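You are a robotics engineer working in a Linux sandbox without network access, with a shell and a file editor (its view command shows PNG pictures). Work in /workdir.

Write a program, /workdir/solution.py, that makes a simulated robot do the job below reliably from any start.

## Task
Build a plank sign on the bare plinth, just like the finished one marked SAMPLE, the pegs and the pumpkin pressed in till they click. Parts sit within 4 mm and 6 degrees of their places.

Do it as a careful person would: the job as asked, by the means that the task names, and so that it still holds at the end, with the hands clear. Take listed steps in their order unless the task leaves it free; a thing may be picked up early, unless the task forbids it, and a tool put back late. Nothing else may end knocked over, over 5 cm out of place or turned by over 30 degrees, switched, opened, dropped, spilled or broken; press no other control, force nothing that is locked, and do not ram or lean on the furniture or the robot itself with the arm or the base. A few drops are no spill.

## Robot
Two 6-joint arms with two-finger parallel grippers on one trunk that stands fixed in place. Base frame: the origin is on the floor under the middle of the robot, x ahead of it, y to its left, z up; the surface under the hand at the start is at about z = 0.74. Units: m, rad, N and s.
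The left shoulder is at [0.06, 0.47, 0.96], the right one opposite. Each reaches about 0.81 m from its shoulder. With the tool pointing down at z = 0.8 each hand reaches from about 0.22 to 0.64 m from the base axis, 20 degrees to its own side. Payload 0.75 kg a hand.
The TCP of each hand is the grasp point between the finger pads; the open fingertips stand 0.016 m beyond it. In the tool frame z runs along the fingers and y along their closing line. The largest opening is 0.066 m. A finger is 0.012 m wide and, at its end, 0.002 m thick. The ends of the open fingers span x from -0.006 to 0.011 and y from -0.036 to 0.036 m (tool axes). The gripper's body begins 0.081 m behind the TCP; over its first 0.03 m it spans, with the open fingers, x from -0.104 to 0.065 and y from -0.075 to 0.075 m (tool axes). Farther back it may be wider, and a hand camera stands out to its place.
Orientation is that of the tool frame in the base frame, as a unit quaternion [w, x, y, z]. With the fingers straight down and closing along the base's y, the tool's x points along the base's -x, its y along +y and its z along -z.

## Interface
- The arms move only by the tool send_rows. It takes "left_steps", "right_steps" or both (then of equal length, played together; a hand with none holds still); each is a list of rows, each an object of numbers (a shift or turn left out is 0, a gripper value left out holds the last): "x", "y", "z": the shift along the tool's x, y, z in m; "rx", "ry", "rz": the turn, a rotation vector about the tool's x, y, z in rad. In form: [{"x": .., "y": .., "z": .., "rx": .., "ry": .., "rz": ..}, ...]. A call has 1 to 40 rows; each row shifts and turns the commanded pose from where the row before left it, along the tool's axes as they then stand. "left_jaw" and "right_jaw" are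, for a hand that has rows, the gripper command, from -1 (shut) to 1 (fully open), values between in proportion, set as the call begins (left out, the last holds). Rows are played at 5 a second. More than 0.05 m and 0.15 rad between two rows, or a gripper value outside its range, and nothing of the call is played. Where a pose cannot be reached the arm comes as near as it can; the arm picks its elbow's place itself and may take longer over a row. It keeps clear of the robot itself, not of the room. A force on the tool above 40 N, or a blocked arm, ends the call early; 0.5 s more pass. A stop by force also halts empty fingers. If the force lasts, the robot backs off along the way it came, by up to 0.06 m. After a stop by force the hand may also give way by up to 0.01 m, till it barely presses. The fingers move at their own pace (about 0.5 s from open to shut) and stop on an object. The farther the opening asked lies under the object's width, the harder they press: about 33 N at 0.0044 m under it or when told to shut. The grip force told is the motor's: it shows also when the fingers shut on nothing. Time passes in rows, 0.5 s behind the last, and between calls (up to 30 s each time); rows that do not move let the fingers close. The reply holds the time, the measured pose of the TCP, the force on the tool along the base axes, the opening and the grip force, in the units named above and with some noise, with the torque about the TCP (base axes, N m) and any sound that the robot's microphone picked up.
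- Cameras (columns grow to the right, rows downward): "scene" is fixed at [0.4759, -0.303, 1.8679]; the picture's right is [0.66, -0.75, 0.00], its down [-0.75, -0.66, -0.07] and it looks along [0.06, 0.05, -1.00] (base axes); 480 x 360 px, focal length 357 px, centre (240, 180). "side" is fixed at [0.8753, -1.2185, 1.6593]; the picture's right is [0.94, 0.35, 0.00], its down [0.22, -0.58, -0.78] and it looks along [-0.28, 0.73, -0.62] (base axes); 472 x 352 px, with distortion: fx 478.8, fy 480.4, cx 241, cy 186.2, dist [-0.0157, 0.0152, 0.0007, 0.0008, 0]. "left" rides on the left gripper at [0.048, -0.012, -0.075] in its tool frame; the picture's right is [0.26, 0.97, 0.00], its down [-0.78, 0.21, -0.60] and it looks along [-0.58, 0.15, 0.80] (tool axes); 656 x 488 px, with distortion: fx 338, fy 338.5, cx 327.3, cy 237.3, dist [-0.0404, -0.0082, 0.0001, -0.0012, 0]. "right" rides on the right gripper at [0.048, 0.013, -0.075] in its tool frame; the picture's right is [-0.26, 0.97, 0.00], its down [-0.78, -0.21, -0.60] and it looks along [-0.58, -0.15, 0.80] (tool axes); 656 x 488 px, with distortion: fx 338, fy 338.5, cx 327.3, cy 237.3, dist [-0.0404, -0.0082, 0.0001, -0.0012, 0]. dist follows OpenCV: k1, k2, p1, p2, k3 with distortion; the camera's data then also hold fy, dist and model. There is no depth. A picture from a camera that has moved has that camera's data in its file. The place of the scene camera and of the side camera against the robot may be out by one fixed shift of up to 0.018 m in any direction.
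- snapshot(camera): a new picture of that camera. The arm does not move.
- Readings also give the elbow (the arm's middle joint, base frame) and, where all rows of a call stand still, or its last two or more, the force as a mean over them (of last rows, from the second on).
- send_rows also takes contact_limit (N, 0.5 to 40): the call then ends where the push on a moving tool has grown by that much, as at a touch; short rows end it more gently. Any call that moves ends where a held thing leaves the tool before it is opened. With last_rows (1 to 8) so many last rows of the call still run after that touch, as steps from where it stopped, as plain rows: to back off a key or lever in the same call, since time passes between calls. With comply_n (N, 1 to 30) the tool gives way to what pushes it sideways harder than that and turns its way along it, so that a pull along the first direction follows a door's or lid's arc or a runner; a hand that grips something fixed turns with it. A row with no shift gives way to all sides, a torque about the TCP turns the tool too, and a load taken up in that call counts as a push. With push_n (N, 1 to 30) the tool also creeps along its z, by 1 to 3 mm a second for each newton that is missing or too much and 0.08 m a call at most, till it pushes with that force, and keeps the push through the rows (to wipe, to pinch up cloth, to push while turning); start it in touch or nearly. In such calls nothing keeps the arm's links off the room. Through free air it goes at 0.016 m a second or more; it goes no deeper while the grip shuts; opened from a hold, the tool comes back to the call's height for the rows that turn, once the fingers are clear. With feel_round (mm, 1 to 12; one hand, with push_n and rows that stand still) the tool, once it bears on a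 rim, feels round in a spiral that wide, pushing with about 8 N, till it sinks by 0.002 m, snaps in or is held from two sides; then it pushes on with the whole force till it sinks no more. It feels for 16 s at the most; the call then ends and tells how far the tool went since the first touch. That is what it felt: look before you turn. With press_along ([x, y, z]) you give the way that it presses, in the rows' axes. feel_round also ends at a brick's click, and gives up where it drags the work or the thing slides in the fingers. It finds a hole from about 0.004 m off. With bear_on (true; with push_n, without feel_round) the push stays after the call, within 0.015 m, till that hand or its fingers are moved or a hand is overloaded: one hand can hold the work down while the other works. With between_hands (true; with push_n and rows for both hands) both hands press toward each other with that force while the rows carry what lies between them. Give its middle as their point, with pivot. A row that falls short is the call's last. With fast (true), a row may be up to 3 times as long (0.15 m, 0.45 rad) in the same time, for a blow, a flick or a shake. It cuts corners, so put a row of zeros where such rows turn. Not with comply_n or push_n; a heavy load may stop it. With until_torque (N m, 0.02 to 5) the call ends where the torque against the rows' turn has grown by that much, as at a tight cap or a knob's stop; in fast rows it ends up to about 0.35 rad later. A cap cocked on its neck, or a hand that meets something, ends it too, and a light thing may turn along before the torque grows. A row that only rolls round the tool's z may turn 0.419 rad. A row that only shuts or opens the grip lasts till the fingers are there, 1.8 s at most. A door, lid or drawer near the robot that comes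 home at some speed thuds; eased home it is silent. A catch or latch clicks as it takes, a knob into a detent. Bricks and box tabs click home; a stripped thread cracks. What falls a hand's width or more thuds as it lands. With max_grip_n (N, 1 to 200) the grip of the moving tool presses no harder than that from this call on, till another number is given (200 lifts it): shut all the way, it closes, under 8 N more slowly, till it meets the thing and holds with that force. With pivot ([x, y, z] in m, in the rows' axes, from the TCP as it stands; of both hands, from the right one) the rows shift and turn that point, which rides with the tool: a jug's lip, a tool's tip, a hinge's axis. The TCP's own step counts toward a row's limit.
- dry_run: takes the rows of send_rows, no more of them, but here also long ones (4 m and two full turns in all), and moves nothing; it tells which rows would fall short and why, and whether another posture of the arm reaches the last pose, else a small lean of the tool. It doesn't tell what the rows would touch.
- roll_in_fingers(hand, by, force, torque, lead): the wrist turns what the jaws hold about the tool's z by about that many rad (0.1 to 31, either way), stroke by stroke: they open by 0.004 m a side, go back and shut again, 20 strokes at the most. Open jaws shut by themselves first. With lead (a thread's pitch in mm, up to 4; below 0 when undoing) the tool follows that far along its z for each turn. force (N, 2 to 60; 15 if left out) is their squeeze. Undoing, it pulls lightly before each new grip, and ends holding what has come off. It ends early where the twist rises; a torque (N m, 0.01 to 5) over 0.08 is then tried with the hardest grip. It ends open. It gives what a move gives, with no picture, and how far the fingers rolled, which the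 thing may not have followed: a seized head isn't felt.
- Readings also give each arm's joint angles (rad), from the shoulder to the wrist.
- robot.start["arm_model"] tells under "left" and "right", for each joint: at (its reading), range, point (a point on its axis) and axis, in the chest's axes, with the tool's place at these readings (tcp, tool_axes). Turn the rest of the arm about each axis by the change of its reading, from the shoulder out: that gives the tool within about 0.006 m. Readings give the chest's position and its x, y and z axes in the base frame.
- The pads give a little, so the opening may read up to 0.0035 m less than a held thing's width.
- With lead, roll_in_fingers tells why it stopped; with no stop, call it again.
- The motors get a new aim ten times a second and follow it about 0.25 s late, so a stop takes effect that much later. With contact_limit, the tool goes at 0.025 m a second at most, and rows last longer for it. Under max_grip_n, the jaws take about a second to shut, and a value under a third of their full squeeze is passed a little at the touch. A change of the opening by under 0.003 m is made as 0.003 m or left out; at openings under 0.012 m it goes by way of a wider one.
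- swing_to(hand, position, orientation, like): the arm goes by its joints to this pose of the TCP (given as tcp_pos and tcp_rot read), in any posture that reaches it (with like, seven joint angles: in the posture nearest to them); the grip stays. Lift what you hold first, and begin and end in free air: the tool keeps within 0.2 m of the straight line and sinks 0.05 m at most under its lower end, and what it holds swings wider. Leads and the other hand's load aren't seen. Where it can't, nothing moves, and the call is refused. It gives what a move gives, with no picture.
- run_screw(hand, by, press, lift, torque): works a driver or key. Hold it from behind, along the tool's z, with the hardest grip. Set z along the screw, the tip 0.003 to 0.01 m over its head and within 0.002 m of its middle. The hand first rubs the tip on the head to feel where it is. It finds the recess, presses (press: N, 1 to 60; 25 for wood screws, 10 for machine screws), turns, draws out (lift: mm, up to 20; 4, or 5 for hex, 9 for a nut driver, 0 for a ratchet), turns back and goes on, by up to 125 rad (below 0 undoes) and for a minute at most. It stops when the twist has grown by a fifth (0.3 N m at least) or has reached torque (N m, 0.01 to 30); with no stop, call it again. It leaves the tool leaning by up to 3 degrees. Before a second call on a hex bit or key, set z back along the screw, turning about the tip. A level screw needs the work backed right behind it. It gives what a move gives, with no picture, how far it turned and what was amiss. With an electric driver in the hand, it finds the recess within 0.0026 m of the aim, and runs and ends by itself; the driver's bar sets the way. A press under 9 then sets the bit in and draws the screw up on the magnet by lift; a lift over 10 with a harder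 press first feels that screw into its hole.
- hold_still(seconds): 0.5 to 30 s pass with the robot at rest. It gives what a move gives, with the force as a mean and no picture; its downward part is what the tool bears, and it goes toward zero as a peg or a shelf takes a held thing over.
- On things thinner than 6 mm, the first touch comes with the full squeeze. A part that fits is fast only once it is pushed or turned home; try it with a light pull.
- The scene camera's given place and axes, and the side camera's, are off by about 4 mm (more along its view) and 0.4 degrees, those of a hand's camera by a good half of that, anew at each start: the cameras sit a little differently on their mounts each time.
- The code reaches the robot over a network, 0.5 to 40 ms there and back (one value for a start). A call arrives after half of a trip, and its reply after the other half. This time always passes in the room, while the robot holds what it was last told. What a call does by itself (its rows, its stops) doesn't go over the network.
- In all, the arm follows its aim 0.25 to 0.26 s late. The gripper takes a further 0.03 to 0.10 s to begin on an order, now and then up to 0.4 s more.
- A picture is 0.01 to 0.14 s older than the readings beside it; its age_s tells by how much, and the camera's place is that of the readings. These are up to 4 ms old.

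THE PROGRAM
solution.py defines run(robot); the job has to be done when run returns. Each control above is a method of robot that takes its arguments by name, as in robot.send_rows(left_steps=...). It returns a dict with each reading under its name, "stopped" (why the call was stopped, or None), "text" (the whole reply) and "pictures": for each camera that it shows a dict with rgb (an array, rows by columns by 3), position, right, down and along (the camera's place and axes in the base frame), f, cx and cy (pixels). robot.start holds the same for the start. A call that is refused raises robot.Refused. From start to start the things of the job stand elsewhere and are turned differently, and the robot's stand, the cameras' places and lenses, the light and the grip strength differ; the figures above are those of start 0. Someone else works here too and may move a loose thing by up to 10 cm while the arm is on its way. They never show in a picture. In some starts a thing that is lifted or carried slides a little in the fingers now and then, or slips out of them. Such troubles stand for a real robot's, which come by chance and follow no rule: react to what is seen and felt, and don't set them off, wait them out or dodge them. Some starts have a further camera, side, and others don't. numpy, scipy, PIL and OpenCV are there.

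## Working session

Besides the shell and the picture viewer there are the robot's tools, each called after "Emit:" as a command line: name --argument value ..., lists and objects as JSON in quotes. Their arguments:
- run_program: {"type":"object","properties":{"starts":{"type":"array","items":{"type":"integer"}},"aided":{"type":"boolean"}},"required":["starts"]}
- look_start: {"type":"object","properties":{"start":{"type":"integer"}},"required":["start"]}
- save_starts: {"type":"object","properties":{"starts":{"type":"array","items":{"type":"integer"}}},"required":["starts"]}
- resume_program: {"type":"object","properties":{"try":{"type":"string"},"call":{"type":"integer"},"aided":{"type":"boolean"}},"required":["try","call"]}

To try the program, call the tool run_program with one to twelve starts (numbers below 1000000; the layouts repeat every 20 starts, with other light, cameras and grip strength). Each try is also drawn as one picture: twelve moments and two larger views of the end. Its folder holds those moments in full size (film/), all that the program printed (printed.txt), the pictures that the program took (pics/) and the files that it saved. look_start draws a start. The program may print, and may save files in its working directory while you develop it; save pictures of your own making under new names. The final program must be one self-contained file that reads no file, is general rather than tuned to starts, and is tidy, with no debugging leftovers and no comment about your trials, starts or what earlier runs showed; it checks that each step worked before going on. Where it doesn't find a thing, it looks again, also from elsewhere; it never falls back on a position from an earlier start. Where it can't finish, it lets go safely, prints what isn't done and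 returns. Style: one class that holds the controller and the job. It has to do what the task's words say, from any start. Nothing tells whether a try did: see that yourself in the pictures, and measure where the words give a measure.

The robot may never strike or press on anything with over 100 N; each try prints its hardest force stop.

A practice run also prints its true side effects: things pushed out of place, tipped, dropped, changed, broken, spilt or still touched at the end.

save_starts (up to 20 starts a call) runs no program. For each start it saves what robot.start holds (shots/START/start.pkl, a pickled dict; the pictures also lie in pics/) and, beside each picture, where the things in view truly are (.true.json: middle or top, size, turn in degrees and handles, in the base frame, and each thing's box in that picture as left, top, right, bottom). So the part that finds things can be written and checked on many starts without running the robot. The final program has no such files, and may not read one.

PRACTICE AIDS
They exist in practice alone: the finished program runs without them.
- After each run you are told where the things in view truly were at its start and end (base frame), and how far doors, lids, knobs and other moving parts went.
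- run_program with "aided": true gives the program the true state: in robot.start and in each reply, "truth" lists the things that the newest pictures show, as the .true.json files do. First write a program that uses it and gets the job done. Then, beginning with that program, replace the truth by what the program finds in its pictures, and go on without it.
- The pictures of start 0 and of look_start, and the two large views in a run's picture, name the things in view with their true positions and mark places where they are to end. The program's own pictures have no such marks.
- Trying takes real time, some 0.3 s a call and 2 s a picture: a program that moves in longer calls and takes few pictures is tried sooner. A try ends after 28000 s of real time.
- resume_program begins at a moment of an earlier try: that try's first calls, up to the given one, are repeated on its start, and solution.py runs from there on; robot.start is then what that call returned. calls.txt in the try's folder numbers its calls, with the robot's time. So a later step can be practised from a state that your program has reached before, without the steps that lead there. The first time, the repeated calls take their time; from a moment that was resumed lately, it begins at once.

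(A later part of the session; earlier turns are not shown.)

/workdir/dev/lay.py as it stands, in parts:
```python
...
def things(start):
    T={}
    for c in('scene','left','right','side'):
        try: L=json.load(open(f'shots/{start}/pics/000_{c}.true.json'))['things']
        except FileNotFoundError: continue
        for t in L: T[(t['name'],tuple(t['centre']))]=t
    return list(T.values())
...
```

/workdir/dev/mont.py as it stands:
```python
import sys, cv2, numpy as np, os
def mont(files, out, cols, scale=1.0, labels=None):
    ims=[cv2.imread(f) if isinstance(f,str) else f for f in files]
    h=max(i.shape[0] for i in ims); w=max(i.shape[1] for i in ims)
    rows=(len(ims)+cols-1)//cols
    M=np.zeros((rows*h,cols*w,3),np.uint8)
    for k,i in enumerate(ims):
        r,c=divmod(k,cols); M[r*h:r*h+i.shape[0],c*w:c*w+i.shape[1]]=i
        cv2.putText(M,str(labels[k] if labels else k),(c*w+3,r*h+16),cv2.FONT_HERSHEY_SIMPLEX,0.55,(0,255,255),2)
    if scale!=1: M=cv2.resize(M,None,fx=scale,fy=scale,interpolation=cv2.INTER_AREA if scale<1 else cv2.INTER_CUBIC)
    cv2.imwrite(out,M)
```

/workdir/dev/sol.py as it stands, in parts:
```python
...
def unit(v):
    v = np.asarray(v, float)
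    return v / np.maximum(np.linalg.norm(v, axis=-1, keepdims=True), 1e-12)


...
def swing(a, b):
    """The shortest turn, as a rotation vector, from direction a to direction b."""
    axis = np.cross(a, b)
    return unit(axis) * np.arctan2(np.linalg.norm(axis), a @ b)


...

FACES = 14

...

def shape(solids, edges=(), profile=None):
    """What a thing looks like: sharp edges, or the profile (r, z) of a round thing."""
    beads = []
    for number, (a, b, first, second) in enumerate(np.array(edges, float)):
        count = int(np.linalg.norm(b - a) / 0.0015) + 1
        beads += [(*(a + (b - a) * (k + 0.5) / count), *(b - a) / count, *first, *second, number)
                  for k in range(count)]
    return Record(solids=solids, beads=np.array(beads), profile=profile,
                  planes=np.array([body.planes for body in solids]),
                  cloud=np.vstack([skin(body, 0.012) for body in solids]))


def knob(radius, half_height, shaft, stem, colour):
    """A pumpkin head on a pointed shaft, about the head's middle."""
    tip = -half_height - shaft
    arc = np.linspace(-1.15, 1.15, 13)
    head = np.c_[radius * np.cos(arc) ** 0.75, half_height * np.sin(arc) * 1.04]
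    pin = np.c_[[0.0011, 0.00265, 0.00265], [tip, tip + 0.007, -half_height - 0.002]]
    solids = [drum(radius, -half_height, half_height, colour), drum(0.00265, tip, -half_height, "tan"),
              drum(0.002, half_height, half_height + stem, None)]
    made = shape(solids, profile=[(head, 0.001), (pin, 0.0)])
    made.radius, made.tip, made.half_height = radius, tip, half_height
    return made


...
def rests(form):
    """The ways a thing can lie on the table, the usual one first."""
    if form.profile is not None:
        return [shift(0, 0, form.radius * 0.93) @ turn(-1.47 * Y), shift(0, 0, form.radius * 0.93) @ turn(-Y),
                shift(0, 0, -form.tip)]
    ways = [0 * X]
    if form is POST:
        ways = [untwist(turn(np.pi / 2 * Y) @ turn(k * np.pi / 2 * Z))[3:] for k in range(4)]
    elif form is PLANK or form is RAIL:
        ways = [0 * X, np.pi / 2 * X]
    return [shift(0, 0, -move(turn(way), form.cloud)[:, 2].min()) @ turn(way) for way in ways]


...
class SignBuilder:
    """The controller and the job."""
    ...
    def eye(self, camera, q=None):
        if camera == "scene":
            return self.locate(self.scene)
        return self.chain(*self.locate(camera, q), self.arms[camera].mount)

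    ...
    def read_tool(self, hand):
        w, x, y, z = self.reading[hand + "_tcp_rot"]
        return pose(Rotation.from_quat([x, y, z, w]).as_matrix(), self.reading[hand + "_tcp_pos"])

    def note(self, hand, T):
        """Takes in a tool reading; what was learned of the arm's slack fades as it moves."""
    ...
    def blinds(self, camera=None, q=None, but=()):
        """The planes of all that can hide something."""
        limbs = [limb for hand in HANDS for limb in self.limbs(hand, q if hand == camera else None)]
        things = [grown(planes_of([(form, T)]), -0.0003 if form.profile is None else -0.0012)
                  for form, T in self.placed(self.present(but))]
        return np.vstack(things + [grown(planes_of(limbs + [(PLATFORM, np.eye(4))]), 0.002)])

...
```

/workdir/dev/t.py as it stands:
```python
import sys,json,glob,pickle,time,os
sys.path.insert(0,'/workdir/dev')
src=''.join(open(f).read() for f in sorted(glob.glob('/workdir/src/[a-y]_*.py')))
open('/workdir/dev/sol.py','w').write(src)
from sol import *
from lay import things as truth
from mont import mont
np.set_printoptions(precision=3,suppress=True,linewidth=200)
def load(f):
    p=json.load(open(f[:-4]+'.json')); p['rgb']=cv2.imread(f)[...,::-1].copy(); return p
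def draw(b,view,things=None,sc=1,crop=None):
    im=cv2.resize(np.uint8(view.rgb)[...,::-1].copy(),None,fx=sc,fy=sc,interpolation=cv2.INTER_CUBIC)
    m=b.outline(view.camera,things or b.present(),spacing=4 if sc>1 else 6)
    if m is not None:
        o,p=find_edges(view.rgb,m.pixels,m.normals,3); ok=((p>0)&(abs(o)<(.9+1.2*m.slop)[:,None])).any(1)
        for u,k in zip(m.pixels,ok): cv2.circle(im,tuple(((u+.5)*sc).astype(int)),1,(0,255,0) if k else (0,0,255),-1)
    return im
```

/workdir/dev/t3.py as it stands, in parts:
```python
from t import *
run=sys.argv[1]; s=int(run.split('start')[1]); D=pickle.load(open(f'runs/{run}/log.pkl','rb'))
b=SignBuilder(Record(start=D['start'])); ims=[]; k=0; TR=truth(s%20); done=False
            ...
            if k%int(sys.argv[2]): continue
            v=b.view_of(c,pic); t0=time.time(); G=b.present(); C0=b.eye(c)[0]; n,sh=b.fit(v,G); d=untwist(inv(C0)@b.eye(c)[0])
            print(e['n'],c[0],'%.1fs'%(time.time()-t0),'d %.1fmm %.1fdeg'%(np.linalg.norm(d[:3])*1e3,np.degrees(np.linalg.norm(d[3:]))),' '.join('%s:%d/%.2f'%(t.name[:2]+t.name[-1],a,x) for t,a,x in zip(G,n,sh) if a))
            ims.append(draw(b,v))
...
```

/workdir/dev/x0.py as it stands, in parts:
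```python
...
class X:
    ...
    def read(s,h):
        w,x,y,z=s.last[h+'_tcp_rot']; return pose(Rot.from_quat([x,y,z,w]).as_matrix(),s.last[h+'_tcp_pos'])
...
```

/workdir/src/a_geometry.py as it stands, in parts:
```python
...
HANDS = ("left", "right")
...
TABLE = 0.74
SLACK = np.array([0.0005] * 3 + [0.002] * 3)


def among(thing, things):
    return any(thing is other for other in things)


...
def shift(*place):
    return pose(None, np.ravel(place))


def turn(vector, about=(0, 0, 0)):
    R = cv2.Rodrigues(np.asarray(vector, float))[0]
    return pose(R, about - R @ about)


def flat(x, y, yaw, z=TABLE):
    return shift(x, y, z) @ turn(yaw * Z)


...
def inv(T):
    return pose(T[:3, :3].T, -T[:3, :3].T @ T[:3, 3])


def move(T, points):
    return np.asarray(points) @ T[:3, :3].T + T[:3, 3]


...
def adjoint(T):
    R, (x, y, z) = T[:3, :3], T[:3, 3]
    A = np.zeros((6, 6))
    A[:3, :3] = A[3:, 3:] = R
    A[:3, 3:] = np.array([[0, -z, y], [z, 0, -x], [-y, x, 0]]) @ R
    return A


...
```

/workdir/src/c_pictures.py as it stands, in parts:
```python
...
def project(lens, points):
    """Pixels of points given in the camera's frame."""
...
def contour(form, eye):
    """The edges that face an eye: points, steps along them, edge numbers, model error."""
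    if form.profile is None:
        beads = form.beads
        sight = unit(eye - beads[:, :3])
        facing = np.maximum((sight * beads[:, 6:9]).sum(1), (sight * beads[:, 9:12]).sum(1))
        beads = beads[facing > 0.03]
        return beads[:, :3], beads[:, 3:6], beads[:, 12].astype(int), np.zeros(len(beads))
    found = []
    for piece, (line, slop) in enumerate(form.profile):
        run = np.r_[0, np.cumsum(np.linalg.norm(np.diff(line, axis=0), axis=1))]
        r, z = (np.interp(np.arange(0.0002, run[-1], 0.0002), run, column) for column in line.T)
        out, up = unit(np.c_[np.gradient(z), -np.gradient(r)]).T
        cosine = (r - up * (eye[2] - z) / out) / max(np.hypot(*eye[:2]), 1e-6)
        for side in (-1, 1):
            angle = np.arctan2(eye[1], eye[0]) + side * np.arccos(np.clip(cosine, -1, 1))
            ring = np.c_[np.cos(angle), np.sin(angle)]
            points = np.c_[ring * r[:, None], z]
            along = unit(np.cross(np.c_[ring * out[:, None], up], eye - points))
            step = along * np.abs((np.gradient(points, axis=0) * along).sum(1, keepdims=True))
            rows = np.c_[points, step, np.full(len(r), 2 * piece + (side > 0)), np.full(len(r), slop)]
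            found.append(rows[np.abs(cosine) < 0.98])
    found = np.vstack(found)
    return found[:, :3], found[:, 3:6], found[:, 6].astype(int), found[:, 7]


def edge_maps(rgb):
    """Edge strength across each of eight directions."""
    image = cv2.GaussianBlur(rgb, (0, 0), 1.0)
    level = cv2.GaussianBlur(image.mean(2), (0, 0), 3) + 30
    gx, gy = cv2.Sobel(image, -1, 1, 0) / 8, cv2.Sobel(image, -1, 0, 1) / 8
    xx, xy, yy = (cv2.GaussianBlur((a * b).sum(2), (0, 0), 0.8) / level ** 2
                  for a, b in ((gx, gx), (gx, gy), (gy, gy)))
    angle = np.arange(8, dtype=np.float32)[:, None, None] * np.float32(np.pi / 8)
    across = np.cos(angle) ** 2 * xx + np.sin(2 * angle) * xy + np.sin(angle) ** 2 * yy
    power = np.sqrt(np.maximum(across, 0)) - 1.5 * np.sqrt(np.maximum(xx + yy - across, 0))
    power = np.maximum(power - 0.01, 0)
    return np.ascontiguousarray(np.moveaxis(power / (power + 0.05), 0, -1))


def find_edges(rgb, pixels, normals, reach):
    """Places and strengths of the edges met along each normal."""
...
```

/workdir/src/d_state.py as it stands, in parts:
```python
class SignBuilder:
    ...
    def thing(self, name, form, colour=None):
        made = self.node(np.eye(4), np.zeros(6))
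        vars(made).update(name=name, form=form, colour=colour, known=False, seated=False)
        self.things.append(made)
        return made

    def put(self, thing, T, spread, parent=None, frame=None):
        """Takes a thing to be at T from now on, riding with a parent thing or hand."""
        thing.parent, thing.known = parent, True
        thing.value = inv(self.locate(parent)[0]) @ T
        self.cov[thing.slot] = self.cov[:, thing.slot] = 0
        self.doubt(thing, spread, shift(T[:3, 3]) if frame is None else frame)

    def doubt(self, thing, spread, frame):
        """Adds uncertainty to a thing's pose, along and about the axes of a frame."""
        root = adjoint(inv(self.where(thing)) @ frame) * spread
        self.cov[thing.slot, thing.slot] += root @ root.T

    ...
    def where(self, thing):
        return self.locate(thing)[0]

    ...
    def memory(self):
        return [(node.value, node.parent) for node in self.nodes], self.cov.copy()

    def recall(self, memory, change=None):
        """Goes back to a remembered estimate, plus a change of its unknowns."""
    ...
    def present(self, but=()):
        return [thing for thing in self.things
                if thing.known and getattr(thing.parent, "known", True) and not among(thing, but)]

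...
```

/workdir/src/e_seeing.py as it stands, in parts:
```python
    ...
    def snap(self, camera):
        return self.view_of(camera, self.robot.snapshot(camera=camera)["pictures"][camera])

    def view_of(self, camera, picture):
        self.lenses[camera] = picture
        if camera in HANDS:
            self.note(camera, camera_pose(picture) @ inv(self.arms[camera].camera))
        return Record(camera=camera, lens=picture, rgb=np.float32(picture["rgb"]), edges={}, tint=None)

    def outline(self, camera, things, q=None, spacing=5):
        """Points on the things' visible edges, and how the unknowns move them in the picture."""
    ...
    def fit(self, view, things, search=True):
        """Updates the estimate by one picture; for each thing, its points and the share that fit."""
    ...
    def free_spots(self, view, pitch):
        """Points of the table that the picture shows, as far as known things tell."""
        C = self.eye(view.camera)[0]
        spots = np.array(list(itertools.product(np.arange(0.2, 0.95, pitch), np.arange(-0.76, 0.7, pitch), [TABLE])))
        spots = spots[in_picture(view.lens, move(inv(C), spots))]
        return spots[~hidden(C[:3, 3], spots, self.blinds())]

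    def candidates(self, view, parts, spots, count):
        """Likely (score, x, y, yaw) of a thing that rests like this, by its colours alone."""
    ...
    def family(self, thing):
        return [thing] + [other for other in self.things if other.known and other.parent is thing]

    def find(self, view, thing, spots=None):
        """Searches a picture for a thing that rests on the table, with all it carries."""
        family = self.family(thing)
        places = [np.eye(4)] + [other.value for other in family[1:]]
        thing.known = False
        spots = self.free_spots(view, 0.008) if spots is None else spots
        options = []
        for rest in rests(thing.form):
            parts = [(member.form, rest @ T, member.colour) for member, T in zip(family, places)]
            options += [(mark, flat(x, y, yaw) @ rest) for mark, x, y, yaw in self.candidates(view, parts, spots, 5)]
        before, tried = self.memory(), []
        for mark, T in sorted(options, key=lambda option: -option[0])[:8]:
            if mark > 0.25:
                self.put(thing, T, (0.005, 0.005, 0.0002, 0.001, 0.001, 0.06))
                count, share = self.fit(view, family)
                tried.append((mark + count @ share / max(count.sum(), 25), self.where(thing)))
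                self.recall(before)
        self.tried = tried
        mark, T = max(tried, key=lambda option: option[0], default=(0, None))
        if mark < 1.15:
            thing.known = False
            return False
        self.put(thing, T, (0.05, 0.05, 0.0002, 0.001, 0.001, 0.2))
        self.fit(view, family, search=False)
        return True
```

View /workdir/dev/a.png

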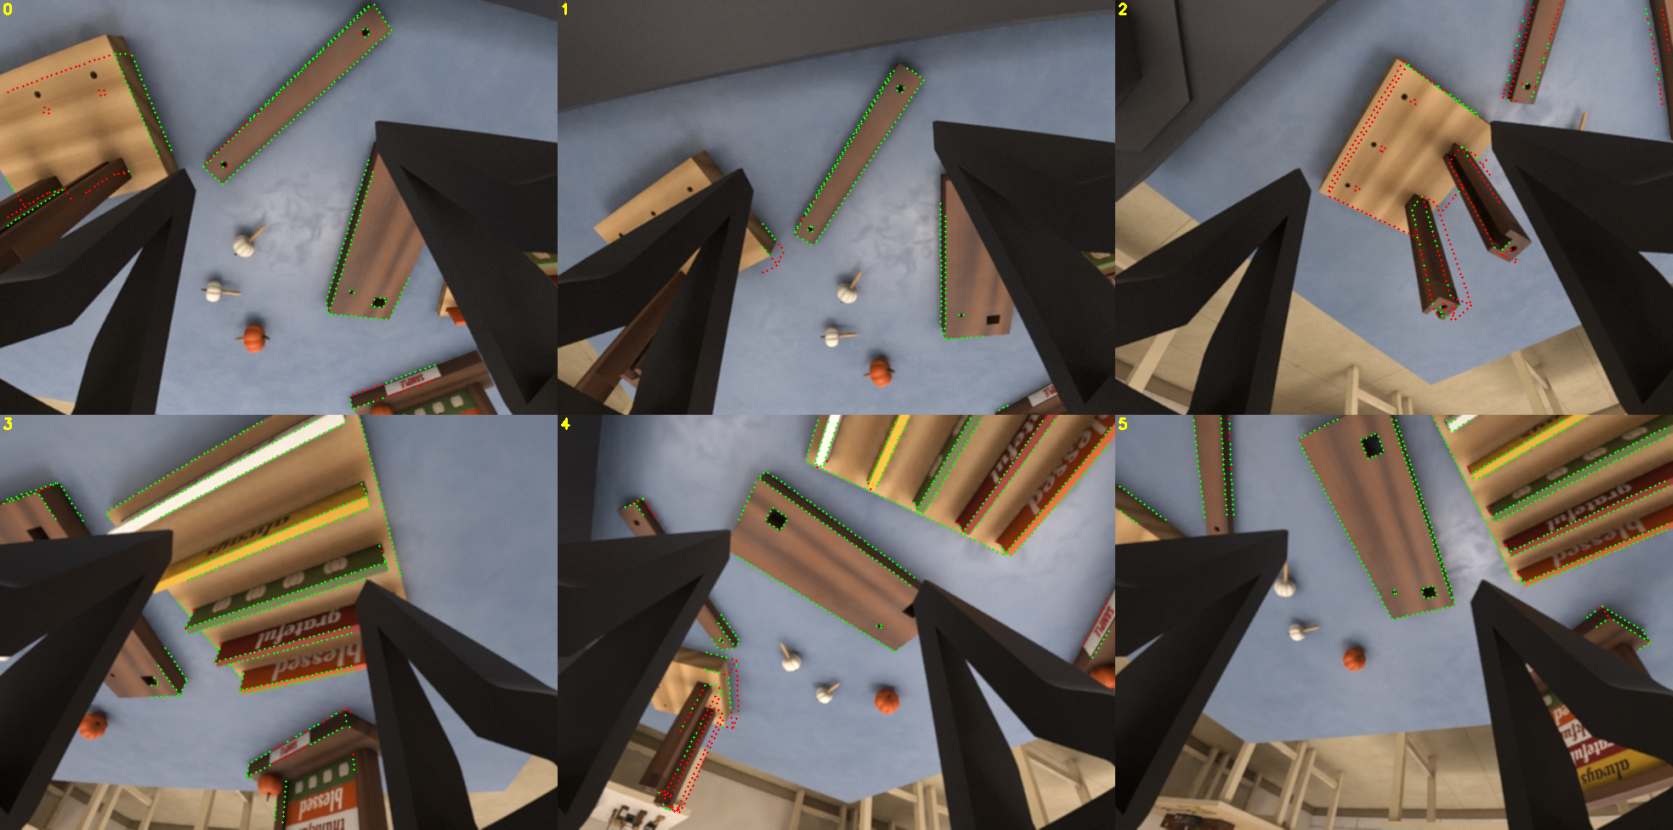

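```bash
cd /workdir; python - <<'EOF'
s=open('src/e_seeing.py').read()
s=s.replace('''self.put(thing, T, (0.005, 0.005, 0.0002, 0.001, 0.001, 0.06))''','''self.put(thing, T, (0.009, 0.009, 0.0002, 0.001, 0.001, 0.05))''')
s=s.replace('''        self.fit(view, family, search=False)
        return True
''','''        self.fit(view, family, search=False)
        self.doubt(thing, NUDGE / 4, shift(T[:3, 3]))
        return True
''')
s+='''    def try_fit(self, view, things, spread=None):
        """Keeps a fit only if it is good: True, False, or None if too little is in sight."""
        before = self.memory()
        if spread is not None:
            self.doubt(things[0], spread, shift(self.where(things[0])[:3, 3]))
        count, share = self.fit(view, things)
        if count.sum() >= 14 and count @ share / count.sum() > GOOD_FIT:
            return True
        self.recall(before)
        return False if count.sum() >= 25 else None

    def study(self, view):
        """Updates the estimate by a picture and notes, for each thing in sight, whether it fits."""
        rigid = [thing for thing in self.present() if thing.form.profile is None and thing.parent not in HANDS]
        before = self.memory()
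        count, share = self.fit(view, rigid)
        odd = [thing for thing, n, part in zip(rigid, count, share) if n and part < GOOD_FIT]
        for thing, n in zip(rigid, count):
            thing.fits = True if n >= 14 and not among(thing, odd) else None
        if odd:
            self.recall(before)
            good = [thing for thing in rigid if not among(thing, odd)]
            if count[[not among(thing, odd) for thing in rigid]].sum() < 40 or not self.try_fit(view, good):
                for thing in good:
                    thing.fits = None
        for thing in odd:
            if thing.parent is None:
                thing.fits = self.try_fit(view, self.family(thing), NUDGE)
            else:
                thing.fits = self.try_fit(view, [thing], PLAY)
        for thing in self.present(but=rigid):
            thing.fits = self.try_fit(view, [thing])
        return view

    def read_groove(self, view, post):
        """Turns the estimate of a standing post to the quarter whose groove fits; how clearly."""
        upright, shares = post.value, []
        for quarter in range(4):
            post.value = upright @ turn(quarter * np.pi / 2 * Z)
            marks = self.outline(view.camera, [post], spacing=3)
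            if marks is None:
                shares.append(0)
                continue
            offsets, power = find_edges(view.rgb, marks.pixels, marks.normals, 2.5)
            met = ((power > 0) & (np.abs(offsets) < 1)).any(1)
            shares.append((2 * met - 1) @ marks.weight)
        post.value = upright
        return np.array(shares)

'''
open('src/e_seeing.py','w').write(s)
s=open('src/a_geometry.py').read()
s=s.replace('''SLACK = np.array([0.0005] * 3 + [0.002] * 3)
''','''SLACK = np.array([0.0005] * 3 + [0.002] * 3)
NUDGE = np.array([0.01, 0.01, 0, 0, 0, 0.08])
PLAY = np.array([0.002, 0.002, 0.002, 0.02, 0.02, 0.03])
GOOD_FIT = 0.7
''')
open('src/a_geometry.py','w').write(s)
s=open('src/d_state.py').read()
s=s.replace("known=False, seated=False)","known=False, fits=None, seated=False)")
open('src/d_state.py','w').write(s)
s=open('dev/t3.py').read()
s=s.replace("n,sh=b.fit(v,G); d=","b.study(v); m=b.memory(); n,sh=b.fit(v,G,False); b.recall(m); d=")
s=s.replace("'%s:%d/%.2f'%(t.name[:2]+t.name[-1],a,x) for t,a,x in zip(G,n,sh) if a))","'%s:%d/%.2f%s'%(t.name[:2]+t.name[-1],a,x,{True:'',False:'!',None:'?'}[t.fits]) for t,a,x in zip(G,n,sh) if a and (x<.9 or not t.fits)),[b.read_groove(v,p).round().astype(int).tolist() for p in b.posts if p.fits])")
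open('dev/t3.py','w').write(s)
EOF
sed -i 's/^def among/def among/' src/a_geometry.py
python dev/t3.py 006_start7 4; python dev/t3.py 006_start8 5
```

```text
11 r 0.5s d 11.7mm 2.9deg sae:46/0.80 [[145, 143, 100, 109], [183, 175, 127, 97]]
21 r 0.2s d 5.3mm 0.5deg ral:6/1.00? pot:109/0.72 [[118, 30, 92, 155], [558, 293, 195, 318]]
29 r 0.3s d 3.6mm 0.2deg plk:88/0.83 plk:48/0.38! plk:29/0.28! plk:3/0.33? []
39 r 0.1s d 0.4mm 0.1deg sae:2/1.00? []
48 r 0.3s d 0.7mm 0.1deg sae:91/0.82 plk:17/0.88 plk:15/0.80 [[239, 237, 176, 330], [179, 179, 111, 126]]
57 r 0.1s d 0.6mm 0.1deg pot:54/0.89 [[230, 293, 258, 405], [531, 319, 189, 344]]
67 r 0.1s d 0.4mm 0.0deg pot:90/0.83 pot:116/0.84 [[204, 202, 203, 502], [445, 291, 210, 327]]
75 r 0.3s d 1.0mm 0.2deg plk:5/1.00? []
85 r 0.1s d 0.2mm 0.1deg pot:79/0.71 pot:119/0.83 [[33, 60, 106, 519], [553, 200, 76, 192]]
94 l 0.5s d 6.5mm 7.5deg sae:88/0.65! []
104 l 0.2s d 7.6mm 0.4deg pok:92/0.85 [[239, 141, 179, 241], [164, 89, 110, 164]]
112 l 0.2s d 3.9mm 0.4deg sae:141/0.84 plk:2/1.00? plk:36/0.81 []
122 l 0.3s d 0.4mm 0.0deg sae:20/0.75 ral:46/0.83 plk:79/0.72 [[160, 81, 100, 158], [218, 90, 115, 202]]
131 l 0.4s d 0.8mm 0.1deg sae:32/0.84 plk:71/0.75 ral:69/0.84 []
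140 l 0.3s d 0.7mm 0.1deg sae:127/0.61! plk:14/0.43? []
150 l 0.1s d 0.6mm 0.0deg plk:11/1.00? []
158 l 0.1s d 0.9mm 0.1deg  [[167, 196, 142, 184], [201, 217, 201, 164]]
168 l 0.1s d 0.5mm 0.1deg pot:8/1.00? plk:98/0.73 []
178 l 0.2s d 1.4mm 0.3deg pot:101/0.67! [[278, 245, 212, 310]]
185 r 0.1s d 0.3mm 0.0deg pot:173/0.85 [[199, 172, 140, 601], [211, 211, 228, 200]]
bare [0.46  0.097 0.74 ] 0.2 [([0.465, 0.094, 0.753], 0.0)]
rail [ 0.296 -0.064  0.748] -39.2 [([0.3, -0.066, 0.748], 140.0)]
post and [ 0.364 -0.311  0.74 ] -67.7 [([0.368, -0.313, 0.758], -68.0)]
plank rack [0.449 0.314 0.74 ] -77.0 [([0.456, 0.31, 0.746], -77.0)]
left [ 0.027 -0.002  0.001 -0.063  0.045 -0.046] [ 0.001  0.004  0.003 -0.005  0.003  0.001] [ 0.004 -0.001  0.003 -0.    -0.002 -0.002]
right [-0.004 -0.     0.     0.034  0.04   0.01 ] [ 0.005 -0.002 -0.002  0.004 -0.001 -0.   ] [-0.    -0.001  0.001 -0.    -0.002 -0.001]
13 r 0.2s d 7.1mm 5.5deg pot:87/0.89 [[275, 169, 233, 487], [489, 379, 246, 384]]
25 r 0.2s d 6.3mm 1.3deg  []
37 r 0.2s d 2.2mm 0.2deg plk:18/0.78 []
48 r 0.2s d 1.9mm 0.1deg pot:103/0.82 [[126, 102, 108, 563], [548, 255, 173, 284]]
59 r 0.1s d 0.4mm 0.1deg plh:11/1.00? pot:120/0.75 [[276, 228, 247, 589], [506, 352, 261, 446]]
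71 r 0.1s d 1.0mm 0.1deg pot:124/0.85 [[273, 222, 203, 615], [524, 388, 223, 434]]
83 r 0.1s d 0.4mm 0.1deg  []
94 l 0.4s d 4.2mm 4.7deg sae:53/0.83 []
106 l 0.2s d 0.6mm 0.6deg pot:18/0.78 [[133, 114, 133, 223], [227, 211, 154, 236]]
118 l 0.2s d 1.7mm 0.2deg plk:5/1.00? pot:8/0.88? pot:10/0.90? []
128 l 0.2s d 1.3mm 0.1deg  []
140 l 0.2s d 0.7mm 0.1deg  [[226, 234, 189, 324], [217, 217, 131, 281]]
152 l 0.2s d 1.4mm 0.1deg sae:137/0.79 pok:7/1.00? plk:6/1.00? []
163 l 0.1s d 0.5mm 0.2deg sae:84/0.81 []
176 l 0.1s d 0.4mm 0.2deg  [[259, 297, 263, 345], [222, 222, 183, 237]]
185 r 0.1s d 0.9mm 0.2deg plh:3/1.00? plk:1/1.00? [[243, 246, 249, 333], [239, 234, 141, 251]]
bare [ 0.577 -0.012  0.74 ] -66.8 [([0.581, -0.012, 0.753], -67.0)]
rail [ 0.304 -0.059  0.748] -108.3 [([0.31, -0.058, 0.748], 72.0)]
post and [ 0.48  -0.351  0.74 ] -89.9 [([0.485, -0.35, 0.758], -90.0)]
plank rack [0.471 0.277 0.74 ] -95.4 [([0.477, 0.277, 0.746], -96.0)]
left [-0.012 -0.     0.006  0.044  0.049  0.005] [ 0.004 -0.003  0.004  0.008  0.    -0.   ] [-0.002  0.003  0.003  0.002 -0.001 -0.   ]
right [ 0.019  0.002 -0.006 -0.056  0.009 -0.066] [-0.005  0.001 -0.001 -0.002  0.001  0.001] [-0.001  0.002  0.003 -0.001  0.001  0.001]
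```

```bash
cd /workdir; python - <<'EOF'
s=open('src/e_seeing.py').read()
a=s.index('    def study(self, view):'); 
s=s[:a]+'''    def study(self, view):
        """Updates the estimate by a picture and notes, for each thing in sight, whether it fits."""
        apart = [thing for thing in self.present() if thing.form.profile is not None or thing.parent in HANDS]
        rigid = self.present(but=apart + [self.sample])
        before = self.memory()
        count, share = self.fit(view, rigid)
        strays = []
        for thing, points, part in zip(rigid, count, share):
            thing.fits = True if points >= 14 and part > GOOD_FIT else None
            members = [among(other, self.family(thing)) for other in rigid]
            if points and part < GOOD_FIT or count[members] @ share[members] < GOOD_FIT * count[members].sum():
                strays.append(thing)
        if strays:
            self.recall(before)
            good = [thing for thing in rigid if not among(thing, strays) and not among(thing.parent, strays)]
            if not self.try_fit(view, good):
                for thing in good:
                    thing.fits = None
        for thing in sorted(strays, key=lambda stray: stray.parent is not None):
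            if thing.parent is None:
                thing.fits = self.try_fit(view, [other for other in rigid if among(other, self.family(thing))], NUDGE)
            else:
                thing.fits = self.try_fit(view, [thing], PLAY)
        for thing in apart:
            thing.fits = self.try_fit(view, [thing])
            if thing.fits is False and thing.parent is None:
                thing.fits = self.find_knob(view, thing, self.spots_near(thing, 0.03))
        return view

    def spots_near(self, thing, radius):
        steps = np.arange(-radius, radius + 1e-6, 0.006)
        return np.array(list(itertools.product(steps, steps, [TABLE]))) + self.where(thing)[:3, 3] * (1, 1, 0)

    def find_knob(self, view, thing, spots):
        """Searches a picture for a peg or the pumpkin: lying, leaning, upright, or on another thing."""
        before, options = self.memory(), []
        for rest in rests(thing.form):
            for mark, x, y, yaw in self.candidates(view, [(thing.form, rest, None)], spots, 2):
                options.append((mark, flat(x, y, yaw) @ rest))
        options = [option for option in sorted(options, key=lambda option: -option[0]) if option[0] > 0.25]
        self.tried = list(options)
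        if view.camera == "scene" and options:
            self.put(thing, options[0][1], TUMBLE)
            return True
        tried = []
        for mark, T in options[:5]:
            self.put(thing, T, TUMBLE)
            count, share = self.fit(view, [thing])
            if count[0] >= 14 and share[0] > GOOD_FIT:
                tried.append((mark + share[0], self.memory()))
            self.recall(before)
        if tried:
            self.recall(max(tried, key=lambda option: option[0])[1])
        return bool(tried)

    def read_groove(self, view, post):
        """Turns the estimate of a standing post to the quarter whose groove fits; whether that was clear."""
        upright, votes = post.value, np.zeros(4)
        for quarter in range(4):
            post.value = upright @ turn(quarter * np.pi / 2 * Z)
            marks = self.outline(view.camera, [post], spacing=3)
            if marks is not None:
                offsets, power = find_edges(view.rgb, marks.pixels, marks.normals, 2.5)
                votes[quarter] = (2 * ((power > 0) & (np.abs(offsets) < 1)).any(1) - 1) @ marks.weight
        post.value = upright
        self.rename(post, turn(votes.argmax() * np.pi / 2 * Z))
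        return votes.max() - np.sort(votes)[-2] > 70

    def rename(self, thing, likeness):
        """Swaps a thing's pose for one in which it looks much the same."""
        thing.value, A = thing.value @ likeness, adjoint(inv(likeness))
        self.cov[thing.slot] = A @ self.cov[thing.slot]
        self.cov[:, thing.slot] = self.cov[:, thing.slot] @ A.T

'''
s=s.replace("likeness):\n        \"\"\"Swaps","symmetry):\n        \"\"\"Swaps").replace("thing.value @ likeness, adjoint(inv(likeness))","thing.value @ symmetry, adjoint(inv(symmetry))")
open('src/e_seeing.py','w').write(s)
s=open('src/a_geometry.py').read()
s=s.replace('''GOOD_FIT''','''TUMBLE = np.array([0.004, 0.004, 0.005, 0.2, 0.2, 0.2])
GOOD_FIT''')
open('src/a_geometry.py','w').write(s)
EOF
cat > dev/t4.py <<'EOF'
from t import *
run=sys.argv[1]; s=int(run.split('start')[1]); D=pickle.load(open(f'runs/{run}/log.pkl','rb'))
b=SignBuilder(Record(start=D['start'])); ims=[]; k=0; TR=truth(s%20)
pic=([e['pics']['scene'] for e in D['log'][:8] if e['pics'] and 'scene' in e['pics']]+[D['start']['pictures']['scene']])[0]
if pic is not D['start']['pictures']['scene']:
    b.reading=[e for e in D['log'] if e['pics'] and 'scene' in e['pics']][0]['reply']
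    for h in HANDS: b.note(h,b.read_tool(h))
sv=b.view_of('scene',pic); print([b.find(sv,th) for th in(b.sample,b.post_rack,b.plank_rack,b.plinth,b.rail)]); sp=b.free_spots(sv,.006)
for rnd in(0,1):
  if rnd:
    for th in b.pegs+[b.pumpkin]:
        sp2=np.array([p for p in sp if all(np.linalg.norm(p[:2]-b.where(o)[:2,3])>.035 for o in b.pegs if o.known) and p[0]<.8])
        ok=b.find_knob(sv,th,sp2); T=b.where(th); print(th.name,ok,T[:3,3],T[:3,2],[round(m,2) for m,_ in b.tried])
  for e in D['log']:
    b.reading=e['reply']
    for h in HANDS: b.note(h,b.read_tool(h)); b.arms[h].width=e['reply'][h+'_width']
    for c,pic in (e['pics'] or {}).items():
        if c in HANDS:
            k+=1
            if k%int(sys.argv[2]): continue
            v=b.study(b.view_of(c,pic))
            if rnd:
                for th in b.pegs+[b.pumpkin]:
                    if th.fits is None: continue
                    T=b.where(th); pc=move(inv(b.eye(c)[0]),T[:3,3]); u=project(pic,pc); m=b.memory(); n,sh=b.fit(v,[th],False); b.recall(m)
                    print(e['n'],th.name,th.fits,n,sh,'d %.2f'%pc[2],T[:3,3],T[:3,2])
                    r=int(.06*338/pc[2]); sc=140/r; im=draw(b,v,[th],sc); cr=cv2.getRectSubPix(im,(280,280),tuple(u*sc)); ims.append((pc[2],cr))
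print([(t['centre']) for t in TR if 'pumpkin' in t['name']])
mont([i for _,i in sorted(ims,key=lambda o:o[0])[:10]],'dev/a.png',5)
EOF
python dev/t4.py 004_start0 1
```

```text
[True, True, True, True, True]
peg True [ 0.336 -0.134  0.755] [-0.377 -0.921  0.101] [np.float64(0.62), np.float64(0.61), np.float64(0.61), np.float64(0.59), np.float64(0.55), np.float64(0.49)]
peg True [ 0.437 -0.682  0.785] [0. 0. 1.] [np.float64(0.63), np.float64(0.63), np.float64(0.61), np.float64(0.58), np.float64(0.56), np.float64(0.51)]
pumpkin True [ 0.376 -0.281  0.761] [ 0.887 -0.451  0.101] [np.float64(0.63), np.float64(0.63), np.float64(0.58), np.float64(0.57), np.float64(0.57), np.float64(0.53)]
15 peg True [18] [1.] d 0.30 [ 0.333 -0.131  0.754] [-0.43  -0.872  0.233]
15 pumpkin True [15] [0.867] d 0.32 [ 0.38  -0.279  0.759] [ 0.947 -0.302  0.107]
19 pumpkin True [35] [0.943] d 0.13 [ 0.376 -0.277  0.761] [ 0.827 -0.241  0.507]
21 peg True [20] [0.95] d 0.24 [ 0.332 -0.132  0.757] [-0.44  -0.889  0.127]
21 pumpkin True [28] [0.857] d 0.13 [ 0.377 -0.277  0.762] [ 0.854 -0.242  0.461]
23 peg True [43] [1.] d 0.13 [ 0.332 -0.132  0.757] [-0.441 -0.888  0.128]
25 peg True [48] [0.938] d 0.13 [ 0.332 -0.131  0.756] [-0.44  -0.889  0.127]
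27 pumpkin True [18] [0.833] d 0.28 [ 0.376 -0.276  0.761] [ 0.851 -0.241  0.466]
41 peg True [18] [0.944] d 0.40 [ 0.331 -0.131  0.756] [-0.44  -0.889  0.124]
[[0.335, -0.114, 0.754], [0.445, -0.678, 0.754], [0.371, -0.27, 0.758]]
```

View /workdir/dev/a.png

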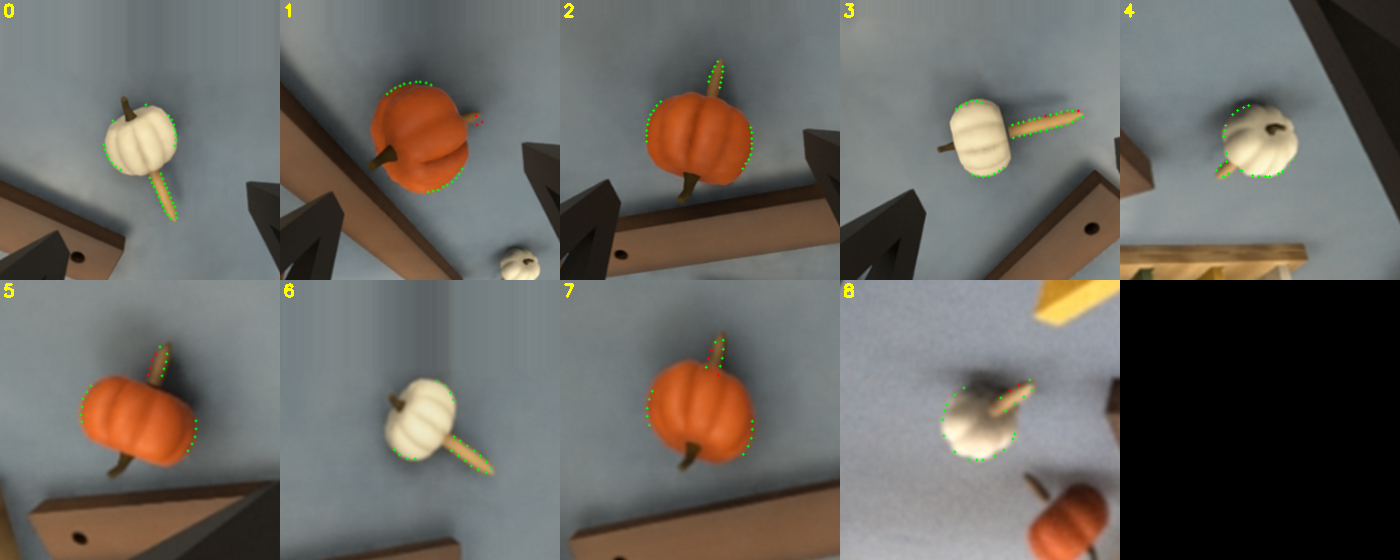

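```bash
cd /workdir; python - <<'EOF'
s=open('src/c_pictures.py').read()
a=s.index('    found = []\n    for piece, (line, slop)'); b=s.index('def edge_maps')
s=s[:a]+'''    sight, found = turn(swing(unit(-eye), Z))[:3, :3], []

    def flatten(points):
        ahead = (points - eye) @ sight.T
        return np.float32(1000 * ahead[:, :2] / ahead[:, 2:])

    for piece, slop in zip(form.pieces, (0.0008, 0.0001)):
        hull = piece[cv2.convexHull(flatten(piece), returnPoints=False).ravel()]
        for a, b in zip(hull, np.roll(hull, -1, 0)):
            count = int(np.linalg.norm(b - a) / 0.0007) + 1
            found += [(*(a + (b - a) * (k + 0.5) / count), *(b - a) / count, len(found) if count > 12 else slop > 0.0005, slop)
                      for k in range(count)]
    found, head = np.array(found), cv2.convexHull(flatten(form.pieces[0]))
    covered = np.array([cv2.pointPolygonTest(head, tuple(at), False) > 0 for at in flatten(found[:, :3]).tolist()])
    ahead = (found[:, 2] < -form.half_height) & (eye[2] < -form.half_height)
    found = found[(found[:, 7] > 0.0005) | ~covered | ahead]
    return found[:, :3], found[:, 3:6], found[:, 6].astype(int), found[:, 7]


'''+s[b:]
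s=s.replace("if form.profile is None:","if not form.pieces:")
open('src/c_pictures.py','w').write(s)
s=open('src/b_shapes.py').read()
s=s.replace('''def shape(solids, edges=(), profile=None):
    """What a thing looks like: sharp edges, or the profile (r, z) of a round thing."""''','''def shape(solids, edges=(), pieces=()):
    """What a thing looks like: its sharp edges, or the round pieces it is made of."""''').replace("profile=profile,","pieces=pieces,")
a=s.index('    arc = np.linspace'); b=s.index('    solids = [drum')
s=s[:a]+'''    arc, around = np.linspace(-np.pi / 2, np.pi / 2, 11), np.arange(28) * np.pi / 14
    head = zip(radius * (LOBE + (1 - LOBE) * np.cos(arc)), half_height * np.sin(arc))
    pin = zip([0.0011, 0.00265, 0.00265], [tip, tip + 0.007, 0])
    pieces = [np.array([(r * np.cos(a), r * np.sin(a), z) for r, z in line for a in around]) for line in (head, pin)]
'''+s[b:]
s=s.replace("profile=[(head, 0.001), (pin, 0.0)]","pieces=pieces").replace("if form.profile is not None:","if form.pieces:").replace("FACES = 14","FACES, LOBE = 14, 0.55")
open('src/b_shapes.py','w').write(s)
s=open('src/d_state.py').read()
s=s.replace("-0.0003 if form.profile is None else -0.0012","-0.3 * form.radius if form.pieces else -0.0003")
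open('src/d_state.py','w').write(s)
s=open('src/e_seeing.py').read()
s=s.replace("thing.form.profile is not None","thing.form.pieces")
open('src/e_seeing.py','w').write(s)
s=open('dev/t4.py').read()
s=s.replace("[round(m,2) for","[float(round(m,2)) for").replace("                    print(e['n']","                    V.setdefault(th.name,[]).append((v,th,b.memory(),b.arms[c].q,b.arms[c].width,pc[2]))\n                    0 and print(e['n']").replace("ims=[]; k=0","ims=[]; V={}; k=0")
s+='''
import sol
from scipy.optimize import minimize
for name,x0,rest in(('peg',[.0157,.0115,.034,.55],(.007,'cream')),('pumpkin',[.0225,.017,.017,.55],(.011,'orange'))):
    vs=sorted(V[name],key=lambda o:o[-1])[:3]
    def cost(x,show=False):
        sol.LOBE=x[3]; f=knob(*x[:3],*rest); tot=[]
        for v,th,m,q,w,d in vs:
            b.recall(m); b.arms[v.camera].q=q; b.arms[v.camera].width=w; b.lenses[v.camera]=v.lens; th.form=f; b.doubt(th,[.0007]*3+[.03]*3,b.where(th)); b.fit(v,[th],False)
            k=b.outline(v.camera,[th],spacing=2); o,p=find_edges(v.rgb,k.pixels,k.normals,5); r=np.where(p>0,abs(o),5).min(1)*d/338*1e3; tot.append(np.mean(np.minimum(r,1.5)**2))
        return np.mean(tot)
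    x=np.array(x0); c=cost(x); print(name,c)
    for it in range(3):
        for j,st in enumerate((.0004,.0004,.0007,.05)):
            for sg in(1,-1):
                y=x.copy(); y[j]+=sg*st; cy=cost(y)
                if cy<c: x,c=y,cy; break
    print(x*1e3,c)
'''
open('dev/t4.py','w').write(s)
EOF
python dev/t4.py 004_start0 1
```

```text
[True, True, True, True, True]
peg True [ 0.336 -0.134  0.755] [-0.377 -0.921  0.101] [0.62, 0.61, 0.61, 0.59, 0.55, 0.49]
peg True [ 0.437 -0.682  0.785] [0. 0. 1.] [0.63, 0.63, 0.61, 0.58, 0.56, 0.51]
pumpkin True [ 0.376 -0.281  0.761] [ 0.887 -0.451  0.101] [0.63, 0.63, 0.58, 0.57, 0.57, 0.53]
[[0.335, -0.114, 0.754], [0.445, -0.678, 0.754], [0.371, -0.27, 0.758]]
peg 0.42956567390234657
[ 15.7  11.1  34.  500. ] 0.2793773336900702
pumpkin 0.6584542000144308
[ 23.3  17.   17.7 550. ] 0.5190718164175133
```

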